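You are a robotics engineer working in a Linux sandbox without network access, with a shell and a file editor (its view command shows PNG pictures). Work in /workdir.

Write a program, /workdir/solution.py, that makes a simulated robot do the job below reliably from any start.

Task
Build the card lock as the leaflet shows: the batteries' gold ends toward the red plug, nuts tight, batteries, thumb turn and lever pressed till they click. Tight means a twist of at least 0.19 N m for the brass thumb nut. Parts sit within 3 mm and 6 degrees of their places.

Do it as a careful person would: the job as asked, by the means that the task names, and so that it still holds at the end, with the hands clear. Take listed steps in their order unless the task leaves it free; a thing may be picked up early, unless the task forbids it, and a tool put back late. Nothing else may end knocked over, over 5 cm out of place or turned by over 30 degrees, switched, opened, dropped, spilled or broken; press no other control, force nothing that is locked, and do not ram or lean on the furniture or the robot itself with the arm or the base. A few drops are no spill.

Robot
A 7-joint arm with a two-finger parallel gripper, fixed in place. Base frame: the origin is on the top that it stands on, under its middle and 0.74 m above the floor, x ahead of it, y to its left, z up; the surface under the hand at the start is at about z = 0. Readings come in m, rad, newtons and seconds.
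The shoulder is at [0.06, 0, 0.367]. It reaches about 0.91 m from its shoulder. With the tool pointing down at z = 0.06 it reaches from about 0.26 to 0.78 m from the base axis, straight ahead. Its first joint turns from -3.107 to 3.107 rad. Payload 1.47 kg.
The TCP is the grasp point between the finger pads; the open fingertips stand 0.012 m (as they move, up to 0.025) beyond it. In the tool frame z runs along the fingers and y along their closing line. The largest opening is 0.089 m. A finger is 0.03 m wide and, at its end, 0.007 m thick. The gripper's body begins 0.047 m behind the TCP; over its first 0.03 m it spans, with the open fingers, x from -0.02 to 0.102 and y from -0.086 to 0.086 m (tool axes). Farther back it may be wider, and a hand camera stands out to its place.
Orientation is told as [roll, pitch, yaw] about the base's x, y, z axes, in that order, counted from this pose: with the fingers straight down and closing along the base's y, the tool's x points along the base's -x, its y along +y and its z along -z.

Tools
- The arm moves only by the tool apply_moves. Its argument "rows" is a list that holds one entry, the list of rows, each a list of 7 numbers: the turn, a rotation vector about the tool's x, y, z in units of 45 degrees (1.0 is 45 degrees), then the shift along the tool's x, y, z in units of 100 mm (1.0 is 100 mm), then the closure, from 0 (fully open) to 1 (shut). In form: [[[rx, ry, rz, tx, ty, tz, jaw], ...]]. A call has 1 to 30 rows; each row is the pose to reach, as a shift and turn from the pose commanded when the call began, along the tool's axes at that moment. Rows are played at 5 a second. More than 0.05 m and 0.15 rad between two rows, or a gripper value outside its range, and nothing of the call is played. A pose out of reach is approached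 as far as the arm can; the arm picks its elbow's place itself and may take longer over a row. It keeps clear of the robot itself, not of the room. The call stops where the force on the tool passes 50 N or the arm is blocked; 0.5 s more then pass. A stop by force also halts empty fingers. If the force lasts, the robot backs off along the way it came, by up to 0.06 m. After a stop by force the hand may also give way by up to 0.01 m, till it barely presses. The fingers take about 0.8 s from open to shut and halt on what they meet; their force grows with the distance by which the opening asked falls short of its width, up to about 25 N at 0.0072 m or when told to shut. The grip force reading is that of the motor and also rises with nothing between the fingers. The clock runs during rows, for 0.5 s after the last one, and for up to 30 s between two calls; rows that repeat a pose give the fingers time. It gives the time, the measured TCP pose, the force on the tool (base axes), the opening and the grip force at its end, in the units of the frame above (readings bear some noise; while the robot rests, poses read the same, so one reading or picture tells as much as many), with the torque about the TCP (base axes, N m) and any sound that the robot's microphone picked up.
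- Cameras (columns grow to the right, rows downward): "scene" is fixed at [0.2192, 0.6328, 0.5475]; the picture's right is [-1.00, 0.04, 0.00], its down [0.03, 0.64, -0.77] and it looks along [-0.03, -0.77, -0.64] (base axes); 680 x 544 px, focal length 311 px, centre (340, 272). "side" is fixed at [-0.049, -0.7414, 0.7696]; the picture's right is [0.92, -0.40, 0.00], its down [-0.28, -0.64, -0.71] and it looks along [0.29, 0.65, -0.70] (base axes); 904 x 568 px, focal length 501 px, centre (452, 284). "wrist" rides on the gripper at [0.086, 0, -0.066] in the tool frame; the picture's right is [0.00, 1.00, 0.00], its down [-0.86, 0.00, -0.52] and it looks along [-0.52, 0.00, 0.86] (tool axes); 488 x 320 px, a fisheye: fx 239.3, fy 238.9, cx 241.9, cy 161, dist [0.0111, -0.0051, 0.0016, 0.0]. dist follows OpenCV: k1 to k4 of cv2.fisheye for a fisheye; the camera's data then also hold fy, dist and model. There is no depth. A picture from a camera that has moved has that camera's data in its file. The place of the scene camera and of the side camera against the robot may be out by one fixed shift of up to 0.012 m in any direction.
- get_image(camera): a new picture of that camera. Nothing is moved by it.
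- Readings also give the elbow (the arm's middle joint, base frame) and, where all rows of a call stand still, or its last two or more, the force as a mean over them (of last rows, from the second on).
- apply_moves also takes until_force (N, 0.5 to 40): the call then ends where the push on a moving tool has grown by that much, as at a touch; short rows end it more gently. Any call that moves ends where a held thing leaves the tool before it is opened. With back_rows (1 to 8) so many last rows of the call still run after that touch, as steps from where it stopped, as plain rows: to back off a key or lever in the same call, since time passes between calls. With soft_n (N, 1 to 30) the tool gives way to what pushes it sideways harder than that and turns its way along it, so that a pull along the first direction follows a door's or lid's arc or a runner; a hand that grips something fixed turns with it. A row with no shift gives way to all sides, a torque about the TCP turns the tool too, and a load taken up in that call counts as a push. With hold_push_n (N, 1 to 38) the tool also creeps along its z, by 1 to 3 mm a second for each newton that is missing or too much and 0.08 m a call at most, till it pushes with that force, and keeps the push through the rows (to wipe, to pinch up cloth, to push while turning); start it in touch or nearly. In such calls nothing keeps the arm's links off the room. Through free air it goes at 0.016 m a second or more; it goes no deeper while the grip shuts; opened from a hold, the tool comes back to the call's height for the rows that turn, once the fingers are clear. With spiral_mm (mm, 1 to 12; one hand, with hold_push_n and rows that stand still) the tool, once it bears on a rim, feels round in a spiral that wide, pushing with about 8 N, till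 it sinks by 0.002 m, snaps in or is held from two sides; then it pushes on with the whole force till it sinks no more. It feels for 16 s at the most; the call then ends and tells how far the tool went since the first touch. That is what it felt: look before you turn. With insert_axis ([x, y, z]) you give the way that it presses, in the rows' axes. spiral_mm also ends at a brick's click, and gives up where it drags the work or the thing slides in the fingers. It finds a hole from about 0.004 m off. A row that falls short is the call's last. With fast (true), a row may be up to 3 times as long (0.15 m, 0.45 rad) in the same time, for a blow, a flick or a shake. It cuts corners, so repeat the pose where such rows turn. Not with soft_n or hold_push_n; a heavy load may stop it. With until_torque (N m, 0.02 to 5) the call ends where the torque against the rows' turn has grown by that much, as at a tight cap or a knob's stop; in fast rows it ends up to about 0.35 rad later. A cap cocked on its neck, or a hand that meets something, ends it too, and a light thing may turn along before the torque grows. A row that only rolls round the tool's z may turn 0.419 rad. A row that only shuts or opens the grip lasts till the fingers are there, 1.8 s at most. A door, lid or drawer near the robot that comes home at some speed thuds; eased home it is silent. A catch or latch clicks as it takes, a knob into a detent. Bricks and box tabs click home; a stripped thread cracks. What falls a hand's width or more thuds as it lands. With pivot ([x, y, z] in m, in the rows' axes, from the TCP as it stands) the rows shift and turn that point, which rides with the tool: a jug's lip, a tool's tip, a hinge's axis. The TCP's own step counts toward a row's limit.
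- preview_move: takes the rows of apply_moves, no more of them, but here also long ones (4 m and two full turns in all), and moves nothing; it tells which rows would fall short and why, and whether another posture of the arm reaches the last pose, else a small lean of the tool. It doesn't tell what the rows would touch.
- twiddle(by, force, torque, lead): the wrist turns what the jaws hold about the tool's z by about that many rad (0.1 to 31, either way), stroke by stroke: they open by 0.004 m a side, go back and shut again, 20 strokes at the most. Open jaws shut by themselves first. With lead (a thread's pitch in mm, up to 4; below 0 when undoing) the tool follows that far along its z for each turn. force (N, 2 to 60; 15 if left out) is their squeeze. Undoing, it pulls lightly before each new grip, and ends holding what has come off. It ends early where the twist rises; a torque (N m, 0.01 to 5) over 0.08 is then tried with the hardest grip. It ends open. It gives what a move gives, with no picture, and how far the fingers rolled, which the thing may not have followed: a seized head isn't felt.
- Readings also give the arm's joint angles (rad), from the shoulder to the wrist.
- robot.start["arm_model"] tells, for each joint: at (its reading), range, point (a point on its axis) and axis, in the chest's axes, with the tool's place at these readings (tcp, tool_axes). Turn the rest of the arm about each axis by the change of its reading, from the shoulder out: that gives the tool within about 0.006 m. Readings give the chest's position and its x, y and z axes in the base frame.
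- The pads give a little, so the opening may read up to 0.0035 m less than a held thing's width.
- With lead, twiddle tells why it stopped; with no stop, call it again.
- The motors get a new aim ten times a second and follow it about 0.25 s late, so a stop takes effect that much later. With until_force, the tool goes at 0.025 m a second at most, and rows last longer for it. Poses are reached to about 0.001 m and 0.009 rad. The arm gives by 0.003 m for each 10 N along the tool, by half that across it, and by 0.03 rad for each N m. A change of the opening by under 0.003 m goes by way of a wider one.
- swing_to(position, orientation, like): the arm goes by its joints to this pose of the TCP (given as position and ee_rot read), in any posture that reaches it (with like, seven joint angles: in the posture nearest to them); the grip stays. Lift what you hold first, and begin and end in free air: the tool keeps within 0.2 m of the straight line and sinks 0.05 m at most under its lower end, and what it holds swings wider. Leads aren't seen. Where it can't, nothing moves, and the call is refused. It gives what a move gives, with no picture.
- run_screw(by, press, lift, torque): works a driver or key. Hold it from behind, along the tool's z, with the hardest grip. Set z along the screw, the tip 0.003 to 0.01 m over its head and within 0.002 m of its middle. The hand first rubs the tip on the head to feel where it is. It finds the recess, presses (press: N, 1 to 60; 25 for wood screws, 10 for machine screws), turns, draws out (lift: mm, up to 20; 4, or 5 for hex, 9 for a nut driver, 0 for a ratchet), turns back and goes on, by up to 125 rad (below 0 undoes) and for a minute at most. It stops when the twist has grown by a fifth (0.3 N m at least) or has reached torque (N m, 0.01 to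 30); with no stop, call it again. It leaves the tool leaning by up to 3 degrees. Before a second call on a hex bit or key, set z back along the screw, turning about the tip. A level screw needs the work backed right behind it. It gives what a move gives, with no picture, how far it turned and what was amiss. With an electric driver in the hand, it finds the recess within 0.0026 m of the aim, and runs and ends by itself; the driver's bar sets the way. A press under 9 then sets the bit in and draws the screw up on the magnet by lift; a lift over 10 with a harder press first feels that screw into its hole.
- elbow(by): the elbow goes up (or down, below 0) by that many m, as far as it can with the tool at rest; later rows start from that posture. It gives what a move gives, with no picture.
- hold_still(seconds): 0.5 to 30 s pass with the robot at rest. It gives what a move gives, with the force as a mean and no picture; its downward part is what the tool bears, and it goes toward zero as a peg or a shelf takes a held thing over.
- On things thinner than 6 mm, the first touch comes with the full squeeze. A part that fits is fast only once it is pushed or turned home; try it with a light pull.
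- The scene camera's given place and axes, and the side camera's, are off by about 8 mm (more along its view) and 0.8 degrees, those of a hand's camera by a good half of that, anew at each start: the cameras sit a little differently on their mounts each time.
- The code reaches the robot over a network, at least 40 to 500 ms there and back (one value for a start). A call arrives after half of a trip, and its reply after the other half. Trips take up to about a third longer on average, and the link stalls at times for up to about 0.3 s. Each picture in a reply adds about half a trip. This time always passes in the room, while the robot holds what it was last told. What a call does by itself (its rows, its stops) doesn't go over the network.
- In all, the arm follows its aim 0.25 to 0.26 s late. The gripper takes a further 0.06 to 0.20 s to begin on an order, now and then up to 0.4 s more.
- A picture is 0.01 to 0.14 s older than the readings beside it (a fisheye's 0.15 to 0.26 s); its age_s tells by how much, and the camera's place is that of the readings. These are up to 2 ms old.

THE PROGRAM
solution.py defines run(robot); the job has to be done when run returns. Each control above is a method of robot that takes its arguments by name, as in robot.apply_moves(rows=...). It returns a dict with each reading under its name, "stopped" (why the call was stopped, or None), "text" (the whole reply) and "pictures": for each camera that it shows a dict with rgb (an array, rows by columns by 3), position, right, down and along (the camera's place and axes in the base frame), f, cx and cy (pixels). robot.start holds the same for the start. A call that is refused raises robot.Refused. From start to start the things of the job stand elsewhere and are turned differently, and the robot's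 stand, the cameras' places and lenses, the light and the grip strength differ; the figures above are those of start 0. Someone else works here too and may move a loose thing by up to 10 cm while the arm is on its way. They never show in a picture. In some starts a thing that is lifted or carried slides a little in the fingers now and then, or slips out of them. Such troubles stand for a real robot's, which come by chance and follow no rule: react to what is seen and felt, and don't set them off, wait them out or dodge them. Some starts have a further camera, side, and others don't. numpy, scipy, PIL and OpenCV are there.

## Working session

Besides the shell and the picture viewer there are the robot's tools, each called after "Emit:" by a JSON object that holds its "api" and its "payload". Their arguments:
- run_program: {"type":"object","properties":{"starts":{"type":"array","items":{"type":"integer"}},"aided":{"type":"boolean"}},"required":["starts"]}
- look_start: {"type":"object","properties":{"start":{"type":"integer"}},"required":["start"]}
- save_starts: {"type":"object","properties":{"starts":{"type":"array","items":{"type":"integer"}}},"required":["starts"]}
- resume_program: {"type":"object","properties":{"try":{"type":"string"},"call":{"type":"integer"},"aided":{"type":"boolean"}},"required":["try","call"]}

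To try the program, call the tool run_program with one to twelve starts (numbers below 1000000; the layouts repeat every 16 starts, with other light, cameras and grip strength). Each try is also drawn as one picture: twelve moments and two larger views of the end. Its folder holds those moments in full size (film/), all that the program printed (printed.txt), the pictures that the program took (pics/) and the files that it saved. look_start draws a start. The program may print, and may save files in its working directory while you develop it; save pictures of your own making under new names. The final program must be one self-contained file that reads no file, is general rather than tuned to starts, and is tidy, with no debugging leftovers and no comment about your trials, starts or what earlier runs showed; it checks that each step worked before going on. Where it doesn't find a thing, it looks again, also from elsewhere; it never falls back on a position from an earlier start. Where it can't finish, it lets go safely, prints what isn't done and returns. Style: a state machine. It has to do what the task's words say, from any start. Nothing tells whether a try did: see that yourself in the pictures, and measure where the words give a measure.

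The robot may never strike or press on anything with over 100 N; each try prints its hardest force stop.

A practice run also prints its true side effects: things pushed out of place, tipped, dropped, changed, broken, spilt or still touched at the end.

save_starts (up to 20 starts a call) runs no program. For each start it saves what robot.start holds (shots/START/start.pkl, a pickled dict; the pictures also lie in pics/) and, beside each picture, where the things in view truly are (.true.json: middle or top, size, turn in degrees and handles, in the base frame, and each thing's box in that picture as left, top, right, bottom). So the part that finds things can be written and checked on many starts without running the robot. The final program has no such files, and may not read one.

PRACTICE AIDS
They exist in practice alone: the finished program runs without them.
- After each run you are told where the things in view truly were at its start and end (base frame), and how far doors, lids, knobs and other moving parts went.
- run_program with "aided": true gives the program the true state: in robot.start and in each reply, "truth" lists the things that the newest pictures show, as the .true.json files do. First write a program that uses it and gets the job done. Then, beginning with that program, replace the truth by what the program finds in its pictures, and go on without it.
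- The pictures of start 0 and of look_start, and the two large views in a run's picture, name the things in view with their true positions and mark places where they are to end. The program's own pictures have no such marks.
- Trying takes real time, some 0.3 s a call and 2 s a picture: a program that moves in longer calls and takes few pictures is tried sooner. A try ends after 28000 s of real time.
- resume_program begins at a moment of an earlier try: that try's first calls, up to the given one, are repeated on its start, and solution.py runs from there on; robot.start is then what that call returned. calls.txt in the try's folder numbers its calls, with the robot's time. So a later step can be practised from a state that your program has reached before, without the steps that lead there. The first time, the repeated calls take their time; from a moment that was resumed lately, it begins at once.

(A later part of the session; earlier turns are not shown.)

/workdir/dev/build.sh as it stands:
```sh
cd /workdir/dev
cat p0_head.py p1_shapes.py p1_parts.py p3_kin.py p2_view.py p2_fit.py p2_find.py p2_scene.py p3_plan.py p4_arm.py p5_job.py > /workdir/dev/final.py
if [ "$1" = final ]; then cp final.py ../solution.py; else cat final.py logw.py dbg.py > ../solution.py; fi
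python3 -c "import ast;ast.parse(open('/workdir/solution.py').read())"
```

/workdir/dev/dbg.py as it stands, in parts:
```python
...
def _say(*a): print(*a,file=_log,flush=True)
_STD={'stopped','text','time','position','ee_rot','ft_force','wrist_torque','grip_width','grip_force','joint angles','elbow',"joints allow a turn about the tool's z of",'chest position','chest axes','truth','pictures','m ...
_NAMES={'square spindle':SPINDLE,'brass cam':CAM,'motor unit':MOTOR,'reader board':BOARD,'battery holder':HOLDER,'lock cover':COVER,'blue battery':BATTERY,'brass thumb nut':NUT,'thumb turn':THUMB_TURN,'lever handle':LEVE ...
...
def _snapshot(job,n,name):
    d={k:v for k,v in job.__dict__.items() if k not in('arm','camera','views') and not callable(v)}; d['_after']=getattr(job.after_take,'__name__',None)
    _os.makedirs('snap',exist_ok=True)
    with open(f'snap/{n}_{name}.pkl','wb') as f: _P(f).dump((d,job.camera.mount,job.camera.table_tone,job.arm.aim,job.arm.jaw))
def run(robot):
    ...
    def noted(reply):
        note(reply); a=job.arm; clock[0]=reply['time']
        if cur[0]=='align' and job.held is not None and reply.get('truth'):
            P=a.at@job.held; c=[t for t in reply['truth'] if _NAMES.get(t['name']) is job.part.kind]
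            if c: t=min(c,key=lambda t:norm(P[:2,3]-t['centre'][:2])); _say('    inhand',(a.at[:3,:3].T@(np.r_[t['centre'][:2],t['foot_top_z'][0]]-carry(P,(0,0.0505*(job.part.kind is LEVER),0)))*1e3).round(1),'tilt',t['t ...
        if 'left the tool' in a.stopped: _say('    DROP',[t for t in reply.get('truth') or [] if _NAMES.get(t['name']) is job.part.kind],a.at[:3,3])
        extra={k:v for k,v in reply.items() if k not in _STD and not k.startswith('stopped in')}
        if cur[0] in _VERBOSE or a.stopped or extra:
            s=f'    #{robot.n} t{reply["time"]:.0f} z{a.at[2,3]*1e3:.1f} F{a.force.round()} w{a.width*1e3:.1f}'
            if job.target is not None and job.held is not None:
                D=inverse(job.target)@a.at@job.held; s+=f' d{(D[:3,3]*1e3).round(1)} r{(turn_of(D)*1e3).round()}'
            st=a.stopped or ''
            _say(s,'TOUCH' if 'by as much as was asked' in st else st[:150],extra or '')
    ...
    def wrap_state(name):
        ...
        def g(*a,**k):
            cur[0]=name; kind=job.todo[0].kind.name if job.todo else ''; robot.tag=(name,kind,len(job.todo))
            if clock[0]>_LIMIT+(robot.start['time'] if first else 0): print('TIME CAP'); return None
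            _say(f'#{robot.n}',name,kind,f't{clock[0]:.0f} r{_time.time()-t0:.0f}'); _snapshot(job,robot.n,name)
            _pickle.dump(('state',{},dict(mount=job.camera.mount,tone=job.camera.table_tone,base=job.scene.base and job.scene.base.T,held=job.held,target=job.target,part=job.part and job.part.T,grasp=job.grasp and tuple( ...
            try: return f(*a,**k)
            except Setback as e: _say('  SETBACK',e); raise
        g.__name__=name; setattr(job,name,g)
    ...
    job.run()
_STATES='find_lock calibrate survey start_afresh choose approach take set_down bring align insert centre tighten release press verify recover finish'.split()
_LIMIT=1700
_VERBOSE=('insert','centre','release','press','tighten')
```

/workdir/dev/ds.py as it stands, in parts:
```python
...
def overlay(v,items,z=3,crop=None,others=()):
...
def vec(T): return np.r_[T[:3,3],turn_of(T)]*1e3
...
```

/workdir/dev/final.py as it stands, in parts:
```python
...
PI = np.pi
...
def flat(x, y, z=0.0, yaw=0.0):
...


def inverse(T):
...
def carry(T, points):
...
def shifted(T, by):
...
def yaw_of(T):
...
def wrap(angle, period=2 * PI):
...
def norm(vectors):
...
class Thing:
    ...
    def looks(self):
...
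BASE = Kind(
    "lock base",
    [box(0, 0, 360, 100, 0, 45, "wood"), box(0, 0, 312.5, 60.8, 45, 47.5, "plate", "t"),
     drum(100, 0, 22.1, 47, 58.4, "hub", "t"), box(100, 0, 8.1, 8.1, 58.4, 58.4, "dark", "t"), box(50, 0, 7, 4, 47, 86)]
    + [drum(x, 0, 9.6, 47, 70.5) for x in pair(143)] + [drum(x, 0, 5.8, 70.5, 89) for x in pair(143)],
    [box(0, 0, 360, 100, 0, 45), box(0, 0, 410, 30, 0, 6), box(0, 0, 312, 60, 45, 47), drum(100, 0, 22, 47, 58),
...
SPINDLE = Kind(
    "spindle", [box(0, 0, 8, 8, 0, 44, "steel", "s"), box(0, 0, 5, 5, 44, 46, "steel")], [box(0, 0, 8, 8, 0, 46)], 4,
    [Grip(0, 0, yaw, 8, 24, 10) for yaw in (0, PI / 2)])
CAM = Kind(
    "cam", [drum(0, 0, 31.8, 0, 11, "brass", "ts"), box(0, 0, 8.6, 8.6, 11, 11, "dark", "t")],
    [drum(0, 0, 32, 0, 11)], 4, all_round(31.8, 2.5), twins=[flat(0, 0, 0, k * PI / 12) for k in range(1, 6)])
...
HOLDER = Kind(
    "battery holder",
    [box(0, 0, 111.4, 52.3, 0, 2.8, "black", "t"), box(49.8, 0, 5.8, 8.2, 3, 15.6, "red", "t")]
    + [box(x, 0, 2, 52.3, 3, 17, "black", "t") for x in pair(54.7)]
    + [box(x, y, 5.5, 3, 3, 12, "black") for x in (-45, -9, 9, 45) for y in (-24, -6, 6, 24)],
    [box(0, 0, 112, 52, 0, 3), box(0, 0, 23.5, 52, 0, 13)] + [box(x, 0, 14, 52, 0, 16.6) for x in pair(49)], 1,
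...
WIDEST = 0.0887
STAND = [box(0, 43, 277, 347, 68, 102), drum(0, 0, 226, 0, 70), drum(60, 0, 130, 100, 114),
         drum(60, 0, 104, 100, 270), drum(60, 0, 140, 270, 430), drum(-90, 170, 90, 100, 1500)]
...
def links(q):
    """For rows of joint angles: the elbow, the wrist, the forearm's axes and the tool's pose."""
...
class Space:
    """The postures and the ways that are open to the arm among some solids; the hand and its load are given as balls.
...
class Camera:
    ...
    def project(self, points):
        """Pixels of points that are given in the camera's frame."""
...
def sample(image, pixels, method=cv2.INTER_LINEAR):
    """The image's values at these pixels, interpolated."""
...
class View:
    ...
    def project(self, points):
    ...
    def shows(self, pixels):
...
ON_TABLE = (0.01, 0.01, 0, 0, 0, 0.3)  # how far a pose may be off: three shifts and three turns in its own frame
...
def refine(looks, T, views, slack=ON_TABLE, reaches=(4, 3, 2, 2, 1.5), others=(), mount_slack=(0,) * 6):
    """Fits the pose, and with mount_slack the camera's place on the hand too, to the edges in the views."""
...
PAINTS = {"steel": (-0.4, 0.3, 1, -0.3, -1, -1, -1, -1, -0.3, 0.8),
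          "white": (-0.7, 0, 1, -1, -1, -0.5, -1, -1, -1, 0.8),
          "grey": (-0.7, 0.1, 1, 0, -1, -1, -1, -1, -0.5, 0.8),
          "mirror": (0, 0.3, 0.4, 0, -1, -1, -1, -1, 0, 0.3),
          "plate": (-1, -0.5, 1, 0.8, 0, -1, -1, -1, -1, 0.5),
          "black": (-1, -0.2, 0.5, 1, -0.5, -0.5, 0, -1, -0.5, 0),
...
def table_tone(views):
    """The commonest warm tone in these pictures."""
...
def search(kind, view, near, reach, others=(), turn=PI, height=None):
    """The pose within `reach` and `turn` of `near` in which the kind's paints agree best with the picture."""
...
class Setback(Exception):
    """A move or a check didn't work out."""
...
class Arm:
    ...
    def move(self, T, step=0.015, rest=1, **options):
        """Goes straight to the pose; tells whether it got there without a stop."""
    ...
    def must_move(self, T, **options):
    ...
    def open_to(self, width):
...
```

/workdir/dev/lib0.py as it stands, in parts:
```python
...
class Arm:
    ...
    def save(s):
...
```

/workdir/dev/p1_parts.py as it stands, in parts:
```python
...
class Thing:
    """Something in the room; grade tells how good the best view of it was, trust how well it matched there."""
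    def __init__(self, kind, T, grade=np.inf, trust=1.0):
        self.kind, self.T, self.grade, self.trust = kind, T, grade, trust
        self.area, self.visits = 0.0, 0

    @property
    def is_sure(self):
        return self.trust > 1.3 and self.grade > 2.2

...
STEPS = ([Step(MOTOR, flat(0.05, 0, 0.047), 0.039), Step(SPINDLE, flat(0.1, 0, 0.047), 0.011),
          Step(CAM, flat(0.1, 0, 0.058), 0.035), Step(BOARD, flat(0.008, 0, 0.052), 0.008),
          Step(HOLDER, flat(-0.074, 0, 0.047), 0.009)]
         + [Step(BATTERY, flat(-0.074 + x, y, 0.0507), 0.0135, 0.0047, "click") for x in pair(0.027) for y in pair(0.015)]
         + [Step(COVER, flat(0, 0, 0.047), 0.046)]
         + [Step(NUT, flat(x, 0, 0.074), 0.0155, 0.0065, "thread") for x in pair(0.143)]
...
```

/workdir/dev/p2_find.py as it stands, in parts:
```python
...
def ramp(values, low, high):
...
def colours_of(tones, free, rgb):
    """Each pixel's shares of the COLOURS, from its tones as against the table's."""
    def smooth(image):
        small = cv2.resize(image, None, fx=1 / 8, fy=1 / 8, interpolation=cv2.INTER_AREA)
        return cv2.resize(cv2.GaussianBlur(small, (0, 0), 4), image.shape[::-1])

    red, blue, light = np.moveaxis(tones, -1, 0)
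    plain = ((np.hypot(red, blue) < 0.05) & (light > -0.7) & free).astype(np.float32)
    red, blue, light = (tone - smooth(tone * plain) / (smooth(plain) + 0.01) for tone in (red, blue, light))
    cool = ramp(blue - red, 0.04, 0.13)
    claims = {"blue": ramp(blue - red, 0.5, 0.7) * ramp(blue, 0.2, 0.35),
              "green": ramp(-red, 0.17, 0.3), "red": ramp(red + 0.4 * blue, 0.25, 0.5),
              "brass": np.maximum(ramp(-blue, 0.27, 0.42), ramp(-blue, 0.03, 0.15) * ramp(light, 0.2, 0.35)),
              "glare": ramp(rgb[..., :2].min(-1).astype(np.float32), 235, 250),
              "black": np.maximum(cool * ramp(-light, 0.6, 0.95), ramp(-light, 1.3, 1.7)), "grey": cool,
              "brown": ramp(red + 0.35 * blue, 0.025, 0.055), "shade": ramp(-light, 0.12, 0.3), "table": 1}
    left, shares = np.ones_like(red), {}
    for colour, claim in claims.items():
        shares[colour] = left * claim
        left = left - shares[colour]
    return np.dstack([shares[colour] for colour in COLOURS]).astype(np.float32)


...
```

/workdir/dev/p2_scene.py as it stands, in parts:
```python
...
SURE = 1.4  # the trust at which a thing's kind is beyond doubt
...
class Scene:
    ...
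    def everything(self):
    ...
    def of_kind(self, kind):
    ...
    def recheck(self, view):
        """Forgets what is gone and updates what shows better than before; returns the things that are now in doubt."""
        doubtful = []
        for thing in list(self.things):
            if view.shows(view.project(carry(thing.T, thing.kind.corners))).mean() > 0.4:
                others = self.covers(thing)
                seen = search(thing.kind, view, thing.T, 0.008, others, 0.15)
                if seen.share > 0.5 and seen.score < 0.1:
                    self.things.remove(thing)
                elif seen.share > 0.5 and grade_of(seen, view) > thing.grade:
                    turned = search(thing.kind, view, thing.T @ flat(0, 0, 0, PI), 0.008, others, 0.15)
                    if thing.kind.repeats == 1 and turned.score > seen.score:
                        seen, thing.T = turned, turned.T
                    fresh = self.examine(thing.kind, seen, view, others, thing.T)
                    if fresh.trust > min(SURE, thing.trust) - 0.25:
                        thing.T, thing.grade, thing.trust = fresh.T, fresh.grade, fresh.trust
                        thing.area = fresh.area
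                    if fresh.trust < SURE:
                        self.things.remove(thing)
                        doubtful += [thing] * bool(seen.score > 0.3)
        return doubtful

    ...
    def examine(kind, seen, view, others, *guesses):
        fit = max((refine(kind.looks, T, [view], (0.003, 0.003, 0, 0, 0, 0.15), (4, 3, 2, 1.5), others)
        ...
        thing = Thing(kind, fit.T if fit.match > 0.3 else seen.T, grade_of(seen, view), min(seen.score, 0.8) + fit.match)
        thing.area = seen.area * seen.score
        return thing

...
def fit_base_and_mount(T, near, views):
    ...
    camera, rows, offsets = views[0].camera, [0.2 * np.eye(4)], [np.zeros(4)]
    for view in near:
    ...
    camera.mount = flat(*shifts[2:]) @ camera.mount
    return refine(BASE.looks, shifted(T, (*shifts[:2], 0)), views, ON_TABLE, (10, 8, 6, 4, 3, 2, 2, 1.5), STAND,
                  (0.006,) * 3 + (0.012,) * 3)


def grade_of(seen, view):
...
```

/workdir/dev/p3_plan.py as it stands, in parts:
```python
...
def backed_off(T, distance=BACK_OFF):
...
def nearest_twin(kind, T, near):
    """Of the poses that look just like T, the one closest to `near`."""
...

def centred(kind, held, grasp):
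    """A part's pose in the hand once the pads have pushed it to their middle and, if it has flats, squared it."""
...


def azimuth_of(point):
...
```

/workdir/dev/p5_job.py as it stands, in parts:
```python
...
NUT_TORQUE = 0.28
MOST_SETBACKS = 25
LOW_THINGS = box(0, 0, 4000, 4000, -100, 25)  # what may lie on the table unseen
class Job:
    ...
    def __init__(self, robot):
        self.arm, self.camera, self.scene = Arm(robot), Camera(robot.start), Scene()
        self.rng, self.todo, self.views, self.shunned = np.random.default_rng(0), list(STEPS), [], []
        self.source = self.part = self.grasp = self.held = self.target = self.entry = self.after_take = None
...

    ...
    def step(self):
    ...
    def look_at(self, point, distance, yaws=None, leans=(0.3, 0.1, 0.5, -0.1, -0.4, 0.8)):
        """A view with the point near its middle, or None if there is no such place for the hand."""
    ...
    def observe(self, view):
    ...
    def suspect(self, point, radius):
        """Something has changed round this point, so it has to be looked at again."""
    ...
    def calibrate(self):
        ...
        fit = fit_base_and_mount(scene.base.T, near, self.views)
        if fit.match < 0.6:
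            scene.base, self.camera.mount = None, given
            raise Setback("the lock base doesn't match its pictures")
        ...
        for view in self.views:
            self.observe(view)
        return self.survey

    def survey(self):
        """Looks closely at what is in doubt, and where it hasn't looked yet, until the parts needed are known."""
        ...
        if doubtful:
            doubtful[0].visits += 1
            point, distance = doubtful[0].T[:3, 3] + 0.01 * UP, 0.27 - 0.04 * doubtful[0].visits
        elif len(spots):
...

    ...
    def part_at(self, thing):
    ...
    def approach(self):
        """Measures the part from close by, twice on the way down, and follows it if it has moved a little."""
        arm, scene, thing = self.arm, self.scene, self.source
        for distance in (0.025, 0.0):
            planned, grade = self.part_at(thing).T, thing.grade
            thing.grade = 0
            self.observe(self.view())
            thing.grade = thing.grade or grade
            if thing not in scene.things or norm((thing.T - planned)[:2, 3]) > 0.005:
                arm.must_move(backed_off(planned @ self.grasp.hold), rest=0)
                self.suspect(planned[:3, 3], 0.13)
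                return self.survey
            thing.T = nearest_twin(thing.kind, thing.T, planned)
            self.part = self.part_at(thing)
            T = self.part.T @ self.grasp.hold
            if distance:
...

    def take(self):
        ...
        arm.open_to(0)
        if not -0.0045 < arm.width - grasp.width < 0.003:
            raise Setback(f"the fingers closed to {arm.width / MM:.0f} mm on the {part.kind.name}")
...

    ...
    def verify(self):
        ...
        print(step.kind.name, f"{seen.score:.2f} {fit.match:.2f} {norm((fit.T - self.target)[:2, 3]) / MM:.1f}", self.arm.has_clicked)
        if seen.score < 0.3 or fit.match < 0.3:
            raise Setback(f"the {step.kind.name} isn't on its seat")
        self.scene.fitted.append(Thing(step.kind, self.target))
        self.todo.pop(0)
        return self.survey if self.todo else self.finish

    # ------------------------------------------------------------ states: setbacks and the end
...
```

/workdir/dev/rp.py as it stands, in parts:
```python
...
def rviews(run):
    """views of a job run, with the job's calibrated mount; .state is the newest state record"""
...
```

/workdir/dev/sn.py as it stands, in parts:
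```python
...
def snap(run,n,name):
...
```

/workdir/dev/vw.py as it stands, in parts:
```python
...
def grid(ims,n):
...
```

```bash
cd /workdir/dev; cat > t60.py <<'E'
exec(open('/workdir/dev/rp.py').read())
for run in ['025_start48','025_start49','025_start51','025_start52','020_start50','020_start55','014_start53']:
    cam,V,st=rviews(run)
    near=[v for v in V if v.tag[0]=='calibrate']
    B=st['base']; out=[]
    for yaw in (0,PI):
        T=B@flat(0,0,0,yaw)
        ring=carry(T,[(0.1+0.0085*np.cos(a),0.0085*np.sin(a),0.058) for a in np.arange(12)*PI/6])
        votes=np.concatenate([(sample(v.colours,v.project(ring))@np.float32(PAINTS['hub']))[v.shows(v.project(ring))] for v in near])
        f=refine(BASE.looks,T,near,(.002,.002,0,0,0,.02),(3,2,1.5),STAND); h=refine(BASE.looks[2:4],T,near,(.001,.001,0,0,0,.02),(2,1.5),STAND)
        s=[search(BASE,v,T,0.005,STAND,0.03,0.047).score for v in near]
        out.append(f'{votes.mean():.2f} all {f.match:.2f} hub {h.match:.2f} search {np.mean(s):.2f}')
    print(run,len(near),out)
E
python3 t60.py
```

```text
025_start48 6 ['-3.59 all 0.72 hub 0.10 search 0.77', '6.28 all 0.94 hub 0.91 search 0.94']
025_start49 6 ['7.99 all 0.94 hub 0.98 search 0.93', '-3.93 all 0.69 hub 0.11 search 0.77']
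025_start51 6 ['7.80 all 0.92 hub 0.97 search 0.91', '-3.89 all 0.69 hub 0.10 search 0.73']
025_start52 6 ['7.69 all 0.93 hub 0.97 search 0.95', '-3.92 all 0.69 hub 0.12 search 0.77']
020_start50 6 ['7.73 all 0.93 hub 0.95 search 0.94', '-3.97 all 0.69 hub 0.08 search 0.76']
020_start55 6 ['7.99 all 0.95 hub 0.97 search 0.95', '-3.96 all 0.70 hub 0.06 search 0.80']
014_start53 5 ['7.23 all 0.94 hub 0.97 search 0.94', '-3.69 all 0.69 hub 0.10 search 0.78']
```

```bash
cd /workdir/dev; cat > t61.py <<'E'
exec(open('/workdir/dev/rp.py').read())
cam,V,st=rviews('025_start51')
for v in V:
    if 155<v.index<185 or 325<v.index<345:
        tr=[T for k,T,t in v.truth if k is HOLDER]
        print(v.index,v.tag[0],[(n,vec(T)[[0,1,5]].round(),round(g,1),round(t,2)) for n,T,g,t in v.state['things'] if tr and norm((T-tr[0])[:2,3])<0.08],'true',[vec(T)[[0,1,5]].round() for T in tr])
ims=[]
for v in V:
    if v.index in (155,161,165,169):
        tr=[T for k,T,t in v.truth if k is HOLDER]
        s=search(HOLDER,v,tr[0],0.008,[],0.15); f=refine(HOLDER.looks,tr[0],[v],(0.003,0.003,0,0,0,.15),(4,3,2,1.5)); print(v.index,s[1:],f.match)
        ims.append(overlay(v,[(HOLDER.looks,f.T)],2))
save('a',grid(ims,2))
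E
python3 t61.py
```

```text
156 survey [('battery holder', array([  235.,   250., -1054.]), 0.0, 1.0)] true [array([  234.,   250., -1047.])]
161 approach [('battery holder', array([  234.,   251., -1055.]), np.float64(4.2), 1.63)] true [array([  234.,   250., -1047.])]
165 approach [('battery holder', array([  234.,   251., -1055.]), np.float64(4.2), 1.63)] true [array([  234.,   250., -1047.])]
170 survey [('battery holder', array([  234.,   251., -1054.]), np.float64(6.7), np.float64(1.3))] true [array([  234.,   250., -1047.])]
173 survey [('battery holder', array([  234.,   251., -1054.]), np.float64(6.7), np.float64(1.3))] true [array([  234.,   250., -1047.])]
176 survey [('battery holder', array([  234.,   251., -1054.]), np.float64(6.7), np.float64(1.3))] true [array([  234.,   250., -1047.])]
179 survey [('battery holder', array([  234.,   251., -1054.]), np.float64(6.7), np.float64(1.3))] true [array([  234.,   250., -1047.])]
183 survey [('battery holder', array([  234.,   251., -1054.]), np.float64(6.7), np.float64(1.3))] true [array([  234.,   250., -1047.])]
326 survey [('battery holder', array([  234.,   251., -1054.]), np.float64(6.7), np.float64(1.3))] true [array([  234.,   250., -1047.])]
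330 survey [] true [array([  234.,   250., -1047.])]
334 approach [('battery holder', array([  233.,   250., -1057.]), np.float64(3.1), 1.56)] true [array([  234.,   250., -1047.])]
338 approach [('battery holder', array([  233.,   250., -1057.]), np.float64(3.1), 1.56)] true [array([  234.,   250., -1047.])]
342 approach [('battery holder', array([  234.,   250., -1051.]), np.float64(6.7), np.float64(1.41))] true [array([  234.,   250., -1047.])]
161 (np.float64(0.7377442249082997), np.float32(1.0), np.float64(0.005980680249159235)) 0.7226699328520799
165 (np.float64(0.7011200503804075), np.float32(1.0), np.float64(0.006060465975145011)) 0.587417948809862
```

View /workdir/v/a.png

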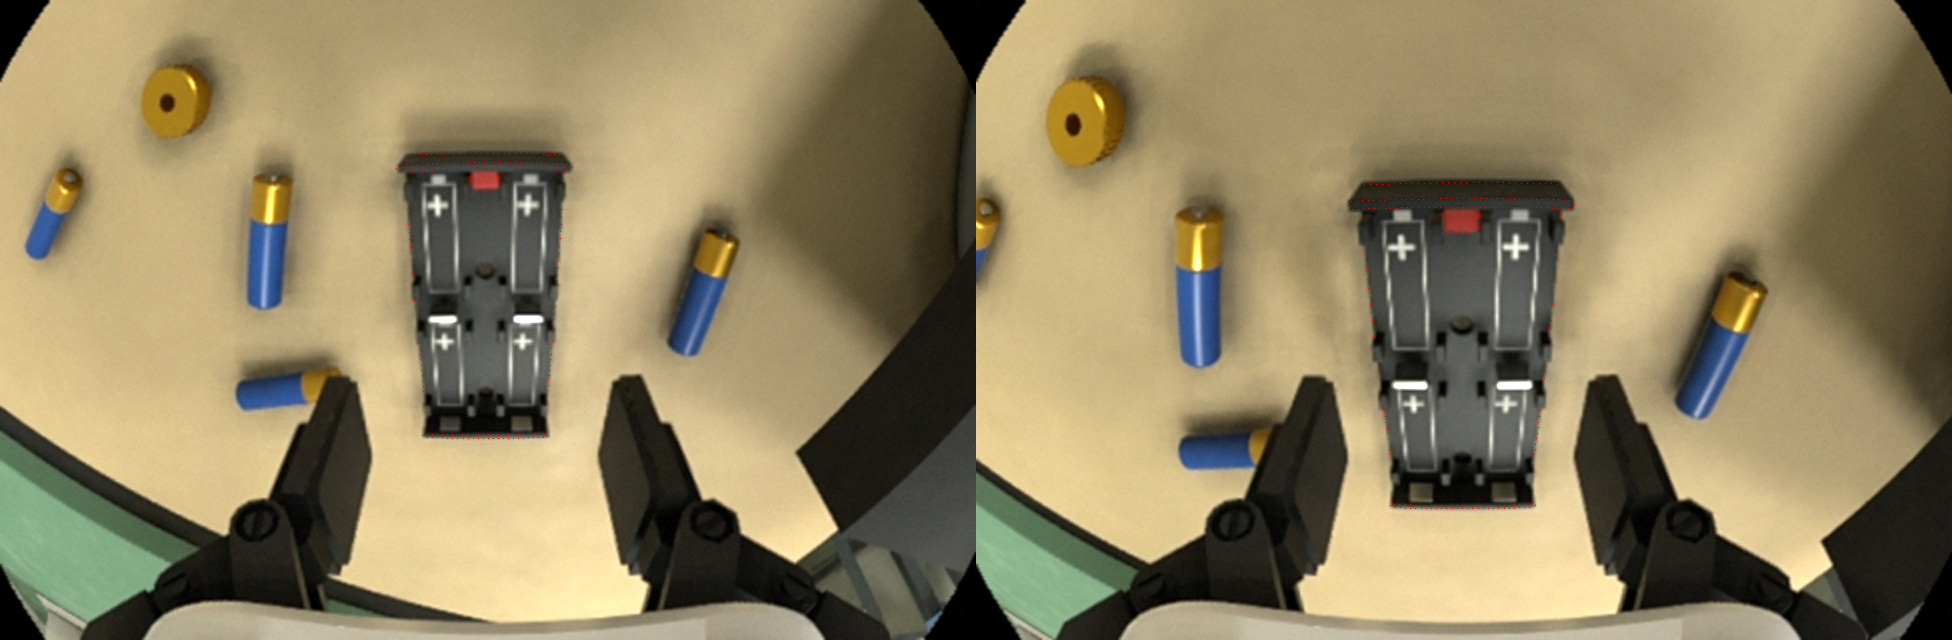

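```bash
cd /workdir/dev; cat > t62.py <<'E'
exec(open('/workdir/dev/rp.py').read())
import collections
res=collections.defaultdict(list)
for run in ['020_start50','025_start51','020_start55','025_start48']:
    cam,V,st=rviews(run)
    for v in V:
        if v.tag[0]!='approach': continue
        for k,T,t in v.truth:
            if k.name==v.tag[1] and k is not SPINDLE and norm((T-v.tool)[:2,3])<0.06 and t['tilt']<3:
                s=search(k,v,T,0.008,[],0.15); f=refine(k.looks,T,[v],(0.003,0.003,0,0,0,.15),(4,3,2,1.5))
                res[k.name].append((s.score,f.match))
                if k is CAM:
                    px=v.project(carry(T,np.array([(0.01,0,.011),(-.01,0,.011),(0,.01,.011)])))
                    print(run,v.index,round(s.score,2),round(f.match,2),sample(v.rgb,px).tolist(),(sample(v.tones,px)-cam.table_tone)[0],np.exp(cam.table_tone[2]).round())
for k,r in res.items(): r=np.array(r); print(k,len(r),r.min(0),np.median(r,0))
E
python3 t62.py
```

```text
020_start50 161 0.77 0.85 [[255, 255, 189], [255, 254, 178], [255, 255, 242]] [-0.07 -0.06  0.56] 148.0
020_start50 165 0.04 0.77 [[239, 246, 207], [240, 247, 232], [239, 246, 227]] [-0.1   0.06  0.53] 148.0
020_start50 174 0.78 0.87 [[255, 255, 196], [255, 254, 170], [255, 255, 243]] [-0.07 -0.02  0.56] 148.0
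020_start50 182 0.56 0.88 [[238, 232, 128], [238, 243, 155], [239, 246, 215]] [-0.05 -0.34  0.47] 148.0
020_start50 186 0.75 0.85 [[255, 244, 127], [255, 255, 250], [254, 255, 234]] [-0.03 -0.39  0.52] 148.0
025_start51 83 0.89 0.91 [[198, 159, 54], [225, 186, 66], [216, 176, 61]] [ 0.11 -0.73  0.37] 114.0
025_start51 87 0.89 0.94 [[113, 87, 25], [120, 93, 28], [122, 93, 28]] [ 0.14 -0.79 -0.19] 114.0
020_start55 117 0.9 0.91 [[191, 147, 47], [223, 175, 59], [179, 138, 44]] [ 0.12 -0.76  0.16] 131.0
020_start55 121 0.91 0.83 [[254, 212, 85], [239, 189, 69], [190, 148, 50]] [ 0.05 -0.57  0.5 ] 131.0
025_start48 107 0.9 0.95 [[165, 126, 40], [238, 190, 67], [197, 152, 51]] [ 0.12 -0.75 -0.03] 136.0
025_start48 111 0.91 0.94 [[211, 166, 59], [228, 190, 80], [228, 189, 79]] [ 0.09 -0.68  0.23] 136.0
motor unit 10 [0.9  0.76] [0.93 0.87]
cam 11 [0.04 0.77] [0.89 0.88]
reader board 10 [0.71 0.82] [0.76 0.88]
battery holder 71 [0.7  0.54] [0.91 0.67]
battery 17 [0.51 0.73] [0.86 0.88]
cover 4 [1.04 0.84] [1.1  0.91]
nut 10 [0.83 0.73] [0.84 0.79]
thumb turn 4 [0.83 0.61] [0.9  0.63]
lever 4 [0.84 0.8 ] [0.86 0.83]
```

```bash
cd /workdir/dev; python3 - <<'E'
import re
def sub(f,a,b):
    s=open(f).read(); assert s.count(a)==1,(f,a,s.count(a)); open(f,'w').write(s.replace(a,b))
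sub('p2_find.py','"glare": ramp(rgb[..., :2].min(-1).astype(np.float32), 235, 250),','"glare": ramp(rgb[..., :2].min(-1).astype(np.float32), 222, 238) * ramp(light, 0.15, 0.3),')
sub('p2_scene.py','''    return refine(BASE.looks, shifted(T, (*shifts[:2], 0)), views, ON_TABLE, (10, 8, 6, 4, 3, 2, 2, 1.5), STAND,
                  (0.006,) * 3 + (0.012,) * 3)
''','''    mount_slack = (0.006,) * 3 + (0.012,) * 3
    T = refine(BASE.looks, shifted(T, (*shifts[:2], 0)), views, ON_TABLE, (10, 8, 6, 4, 3), STAND, mount_slack).T
    both_ways = [refine(BASE.looks, T @ flat(0, 0, 0, yaw), near, ON_TABLE, (3, 2), STAND) for yaw in (0, PI)]
    return refine(BASE.looks, max(both_ways, key=lambda fit: fit.match).T, views, ON_TABLE, (4, 3, 2, 2, 1.5), STAND, mount_slack)
''')
sub('p2_scene.py','''                if seen.share > 0.5 and seen.score < 0.1:
                    self.things.remove(thing)
                elif seen.share > 0.5 and grade_of(seen, view) > thing.grade:
                    turned = search(thing.kind, view, thing.T @ flat(0, 0, 0, PI), 0.008, others, 0.15)
                    if thing.kind.repeats == 1 and turned.score > seen.score:
                        seen, thing.T = turned, turned.T
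                    fresh = self.examine(thing.kind, seen, view, others, thing.T)
                    if fresh.trust > min(SURE, thing.trust) - 0.25:
                        thing.T, thing.grade, thing.trust = fresh.T, fresh.grade, fresh.trust
                        thing.area = fresh.area
                    if fresh.trust < SURE:
                        self.things.remove(thing)
                        doubtful += [thing] * bool(seen.score > 0.3)
''','''                if seen.share > 0.5 and (seen.score < 0.1 or grade_of(seen, view) > thing.grade):
                    turned = search(thing.kind, view, thing.T @ flat(0, 0, 0, PI), 0.008, others, 0.15)
                    if thing.kind.repeats == 1 and turned.score > max(seen.score, 0.3):
                        seen, thing.T = turned, turned.T
                    fresh = self.examine(thing.kind, seen, view, others, thing.T)
                    if thing.trust >= SURE and (fresh.trust > 1.15 or fresh.match > 0.7):
                        fresh.trust, fresh.area = max(fresh.trust, SURE), max(fresh.area, thing.area)
                    if fresh.trust > min(SURE, thing.trust) - 0.25 and fresh.grade > thing.grade:
                        vars(thing).update(vars(fresh), visits=thing.visits)
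                    if fresh.trust < SURE:
                        self.things.remove(thing)
                        doubtful += [thing] * bool(seen.score > 0.3)
''')
sub('p2_scene.py','        thing.area = seen.area * seen.score\n','        thing.area, thing.match = seen.area * seen.score, fit.match\n')
sub('p1_parts.py','''        self.area, self.visits = 0.0, 0
''','''        self.area, self.match, self.visits = 0.0, 0.0, 0
''')
sub('p1_parts.py','return self.trust > 1.3 and self.grade > 2.2','return self.trust > 1.3 - 0.06 * self.visits and self.grade > 2.2')
sub('p5_job.py','fit.match < 0.6:\n            scene.base','fit.match < 0.78:\n            scene.base')
sub('p5_job.py','''            doubtful[0].visits += 1
''','''            doubtful[0].visits, doubtful[0].grade = doubtful[0].visits + 1, min(doubtful[0].grade, 2.0)
''')
sub('p5_job.py','''        arm, scene, thing = self.arm, self.scene, self.source
        for distance in (0.025, 0.0):
            planned, grade = self.part_at(thing).T, thing.grade
            thing.grade = 0
            self.observe(self.view())
            thing.grade = thing.grade or grade
            if thing not in scene.things or norm((thing.T - planned)[:2, 3]) > 0.005:
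                arm.must_move(backed_off(planned @ self.grasp.hold), rest=0)
                self.suspect(planned[:3, 3], 0.13)
                return self.survey
            thing.T = nearest_twin(thing.kind, thing.T, planned)
            self.part = self.part_at(thing)
''','''        arm, scene, kind = self.arm, self.scene, self.source.kind
        for distance in (0.025, 0.0):
            planned, grade = self.part_at(self.source).T, self.source.grade
            self.source.grade = 0
            self.observe(self.view())
            self.source.grade = self.source.grade or grade
            same = [thing for thing in scene.of_kind(kind) if is_near(kind, thing.T, planned)]
            if not same:
                arm.must_move(backed_off(planned @ self.grasp.hold), rest=0)
                self.suspect(planned[:3, 3], 0.13)
                return self.survey
            self.source = same[0]
            self.source.T = nearest_twin(kind, self.source.T, planned)
            self.part = self.part_at(self.source)
''')
sub('p3_plan.py','''def centred(kind''','''def is_near(kind, T, near):
    """Whether a grasp planned for one pose will do for the other."""
    turn = wrap(yaw_of(nearest_twin(kind, T, near)) - yaw_of(near))
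    return norm((T - near)[:2, 3]) < 0.005 and (kind.is_round or abs(turn) < 0.3)


def centred(kind''')
sub('p5_job.py','''        if not -0.0045 < arm.width - grasp.width < 0.003:''','''        if not -0.0045 < arm.width - grasp.width < (0.003 if self.after_take == self.bring else 0.01):''')
sub('p5_job.py','''        if seen.score < 0.3 or fit.match < 0.3:
            raise Setback(f"the {step.kind.name} isn't on its seat")
        self.scene.fitted.append(Thing(step.kind, self.target))
        self.todo.pop(0)
        return self.survey if self.todo else self.finish
''','''        if fit.match < 0.3 or (seen.score < 0.3 and fit.match < 0.6):
            raise Setback(f"the {step.kind.name} isn't on its seat")
        self.scene.fitted.append(Thing(step.kind, self.target))
        self.todo.pop(0)
        return self.record if self.todo else self.finish

    def record(self):
        """Takes pictures of the lock as it now stands: a part that falls on it will show against them."""
        self.arm.open_to(WIDEST)
        self.before = [(self.arm.q, self.view()) for q, _ in self.before[::-1] if self.travel(q)]
        for x, side in ((-0.07, 0), (0.07, 0), (0.0, PI))[len(self.before):]:
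            yaws = yaw_of(self.scene.facing) + PI / 2 + side + np.array([0, 0.4, -0.4, 0.9, -0.9, 1.5, -1.5])
            view = self.look_at(carry(self.scene.facing, (x, 0, 0.05)), 0.26, yaws, [0.05, 0.25, -0.15])
            self.before += [(self.arm.q, view)] * (view is not None)
        return self.survey
''')
sub('p5_job.py','''            self.observe(view)
        return self.survey

    def survey''','''            self.observe(view)
        return self.record

    def survey''')
sub('p5_job.py','self.rng, self.todo, self.views, self.shunned = np.random.default_rng(0), list(STEPS), [], []','self.rng, self.todo, self.views, self.before, self.shunned = np.random.default_rng(0), list(STEPS), [], [], []')
# debug harness
sub('dbg.py',"'truth','pictures','mean force'}","'truth','pictures','mean force','stops so far'}")
sub('dbg.py',"press verify recover","press verify record recover")
sub('dbg.py',"_LIMIT=1700","_LIMIT=2100")
sub('dbg.py',"if k not in('arm','camera','views') and not callable(v)}","if k not in('arm','camera','views','before') and not callable(v)}; d['before']=[(q,None) for q,_ in job.before]")
sub('dbg.py',"""            try: return f(*a,**k)
""","""            try:
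                if name=='recover' and job.held is not None and job.arm.width<job.grasp.width-0.005: _gather(job,robot)
                return f(*a,**k)
""")
open('dbg.py','a').write('''
def _gather(job,robot):
    kind=job.part.kind; at=job.arm.at[:3,3].copy(); held,job.held=job.held,None; tag=robot.tag
    job.arm.open_to(WIDEST); job.arm.move(backed_off(job.arm.aim,0.04))
    robot.tag=('after',)+tag[1:]; seen=[]
    for q,_ in job.before:
        if job.travel(q): job.view(); seen+=[t for t in robot.truth or [] if _NAMES.get(t['name']) is kind]
    job.look_at(at*[1,1,0],0.3); seen+=[t for t in robot.truth or [] if _NAMES.get(t['name']) is kind]
    known=[t.T[:2,3] for t in job.scene.everything() if t.kind is kind]
    seen=[t for t in seen if all(norm(k-t['centre'][:2])>0.006 for k in known)]
    if seen:
        t=min(seen,key=lambda t:norm(at[:2]-t['centre'][:2])); robot.tag=('close',)+tag[1:]
        _say('    LIES',kind.name,'tcp',(carry(inverse(job.scene.base.T),at)*1e3).round(),'at',(carry(inverse(job.scene.base.T),t['centre'])*1e3).round(),'tilt',t['tilt'],t['foot_top_z'])
        for k in range(3): job.look_at(np.array(t['centre']),0.19,azimuth_of(t['centre'])+PI+k*2.1+np.array([0,.5,-.5]),[0.1,0.3,-0.15])
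    else: _say('    LIES nowhere',kind.name)
    job.held=held; robot.tag=tag
''')
sub('dbg.py',"        if 'left the tool' in a.stopped: _say('    DROP',[t for t in reply.get('truth') or [] if _NAMES.get(t['name']) is job.part.kind],a.at[:3,3])\n","")
sub('p5_job.py','MOST_SETBACKS = 25','MOST_SETBACKS = 12')
E
bash build.sh
cat > t63.py <<'E'
exec(open('/workdir/dev/sn.py').read())
for run,n in (('025_start51',26),('025_start49',None),('025_start52',None),('020_start50',None),('020_start55',None),('025_start48',None)):
    n=min(int(f.split('/')[-1].split('_')[0]) for f in glob.glob(f'/workdir/runs/{run}/snap/*_survey.pkl'))
    job=snap(run,n,'survey'); job.before=[]; out=[]
    def travel(q): out.append((norm((q-job.arm.q)*Space.TRAVEL).round(1),(carry(inverse(job.scene.facing),(links(q[None])[3][0]@job.camera.mount)[:3,3])*1e3).round(),(links(q[None])[3][0][2,3]*1e3).round())); job.arm.q=q; return True
    job.travel=travel; job.view=lambda:1; job.arm.open_to=lambda w:None
    job.record(); print(run,out)
E
python3 t63.py
```

```text
025_start51 [(np.float64(0.6), array([-163.,   -4.,  292.]), np.float64(215.0)), (np.float64(1.1), array([163.,  -9., 292.]), np.float64(215.0)), (np.float64(0.4), array([ 93.,   4., 292.]), np.float64(215.0))]
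025_start49 [(np.float64(0.7), array([-141.,  -55.,  294.]), np.float64(224.0)), (np.float64(1.1), array([159.,  -7., 294.]), np.float64(224.0)), (np.float64(0.7), array([ 36.,  82., 294.]), np.float64(224.0))]
025_start52 [(np.float64(0.7), array([-141.,  -54.,  294.]), np.float64(223.0)), (np.float64(1.1), array([159.,  -8., 294.]), np.float64(223.0)), (np.float64(0.7), array([ 89.,   4., 294.]), np.float64(223.0))]
020_start50 [(np.float64(0.5), array([-111.,   -1.,  306.]), np.float64(228.0)), (np.float64(1.0), array([160.,  -9., 293.]), np.float64(230.0)), (np.float64(0.2), array([137.,   8., 270.]), np.float64(224.0))]
020_start55 [(np.float64(0.4), array([-114.,   -3.,  306.]), np.float64(224.0)), (np.float64(0.8), array([164.,  -7., 292.]), np.float64(224.0)), (np.float64(0.4), array([ 94.,   6., 292.]), np.float64(224.0))]
025_start48 [(np.float64(0.7), array([-143.,  -57.,  292.]), np.float64(219.0)), (np.float64(0.5), array([-23.,  -6., 292.]), np.float64(219.0)), (np.float64(0.3), array([-93.,   7., 292.]), np.float64(219.0))]
```

```bash
cd /workdir/dev; python3 - <<'E'
def sub(f,a,b):
    s=open(f).read(); assert s.count(a)==1,(f,a,s.count(a)); open(f,'w').write(s.replace(a,b))
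sub('p5_job.py','''        for x, side in ((-0.07, 0), (0.07, 0), (0.0, PI))[len(self.before):]:
            yaws = yaw_of(self.scene.facing) + PI / 2 + side + np.array([0, 0.4, -0.4, 0.9, -0.9, 1.5, -1.5])
            view = self.look_at(carry(self.scene.facing, (x, 0, 0.05)), 0.26, yaws, [0.05, 0.25, -0.15])
''','''        yaws = yaw_of(self.scene.facing) + np.array([-2, -1.57, -1.14, 1.14, 1.57, 2])
        for x, leans in ((-0.09, [0.4, 0.2]), (0.0, [-0.1, 0.8, 0.1]), (0.09, [0.4, 0.2]))[len(self.before):]:
            view = self.look_at(carry(self.scene.facing, (x, 0, 0.05)), 0.24, yaws, leans)
''')
E
python3 t63.py | sed 's/np.float64//g;s/array//g'; bash build.sh
```

```text
025_start51 [((1.0), ([-71., -48., 284.]), (195.0)), ((0.6), ([  47., -108.,  258.]), (194.0)), ((1.1), ([ 90.,  -4., 290.]), (188.0))]
025_start49 [((1.1), ([-71., -44., 285.]), (204.0)), ((0.7), ([ 49., 105., 260.]), (203.0)), ((0.5), ([111.,  44., 285.]), (204.0))]
025_start52 [((1.1), ([-72., -44., 285.]), (203.0)), ((0.7), ([ 49., 104., 260.]), (202.0)), ((0.5), ([ 92.,  48., 285.]), (203.0))]
020_start50 [((1.2), ([-91.,  -2., 290.]), (203.0)), ((0.7), ([ 50., 105., 259.]), (208.0)), ((0.4), ([112.,  44., 284.]), (210.0))]
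020_start55 [((1.1), ([-69., -48., 284.]), (205.0)), ((0.6), ([  49., -108.,  258.]), (203.0)), ((1.4), ([ 90.,  -5., 290.]), (198.0))]
025_start48 [((0.5), ([-112.,  -46.,  284.]), (198.0)), ((0.7), ([-49., 108., 258.]), (199.0)), ((0.7), ([111., -47., 284.]), (198.0))]
```

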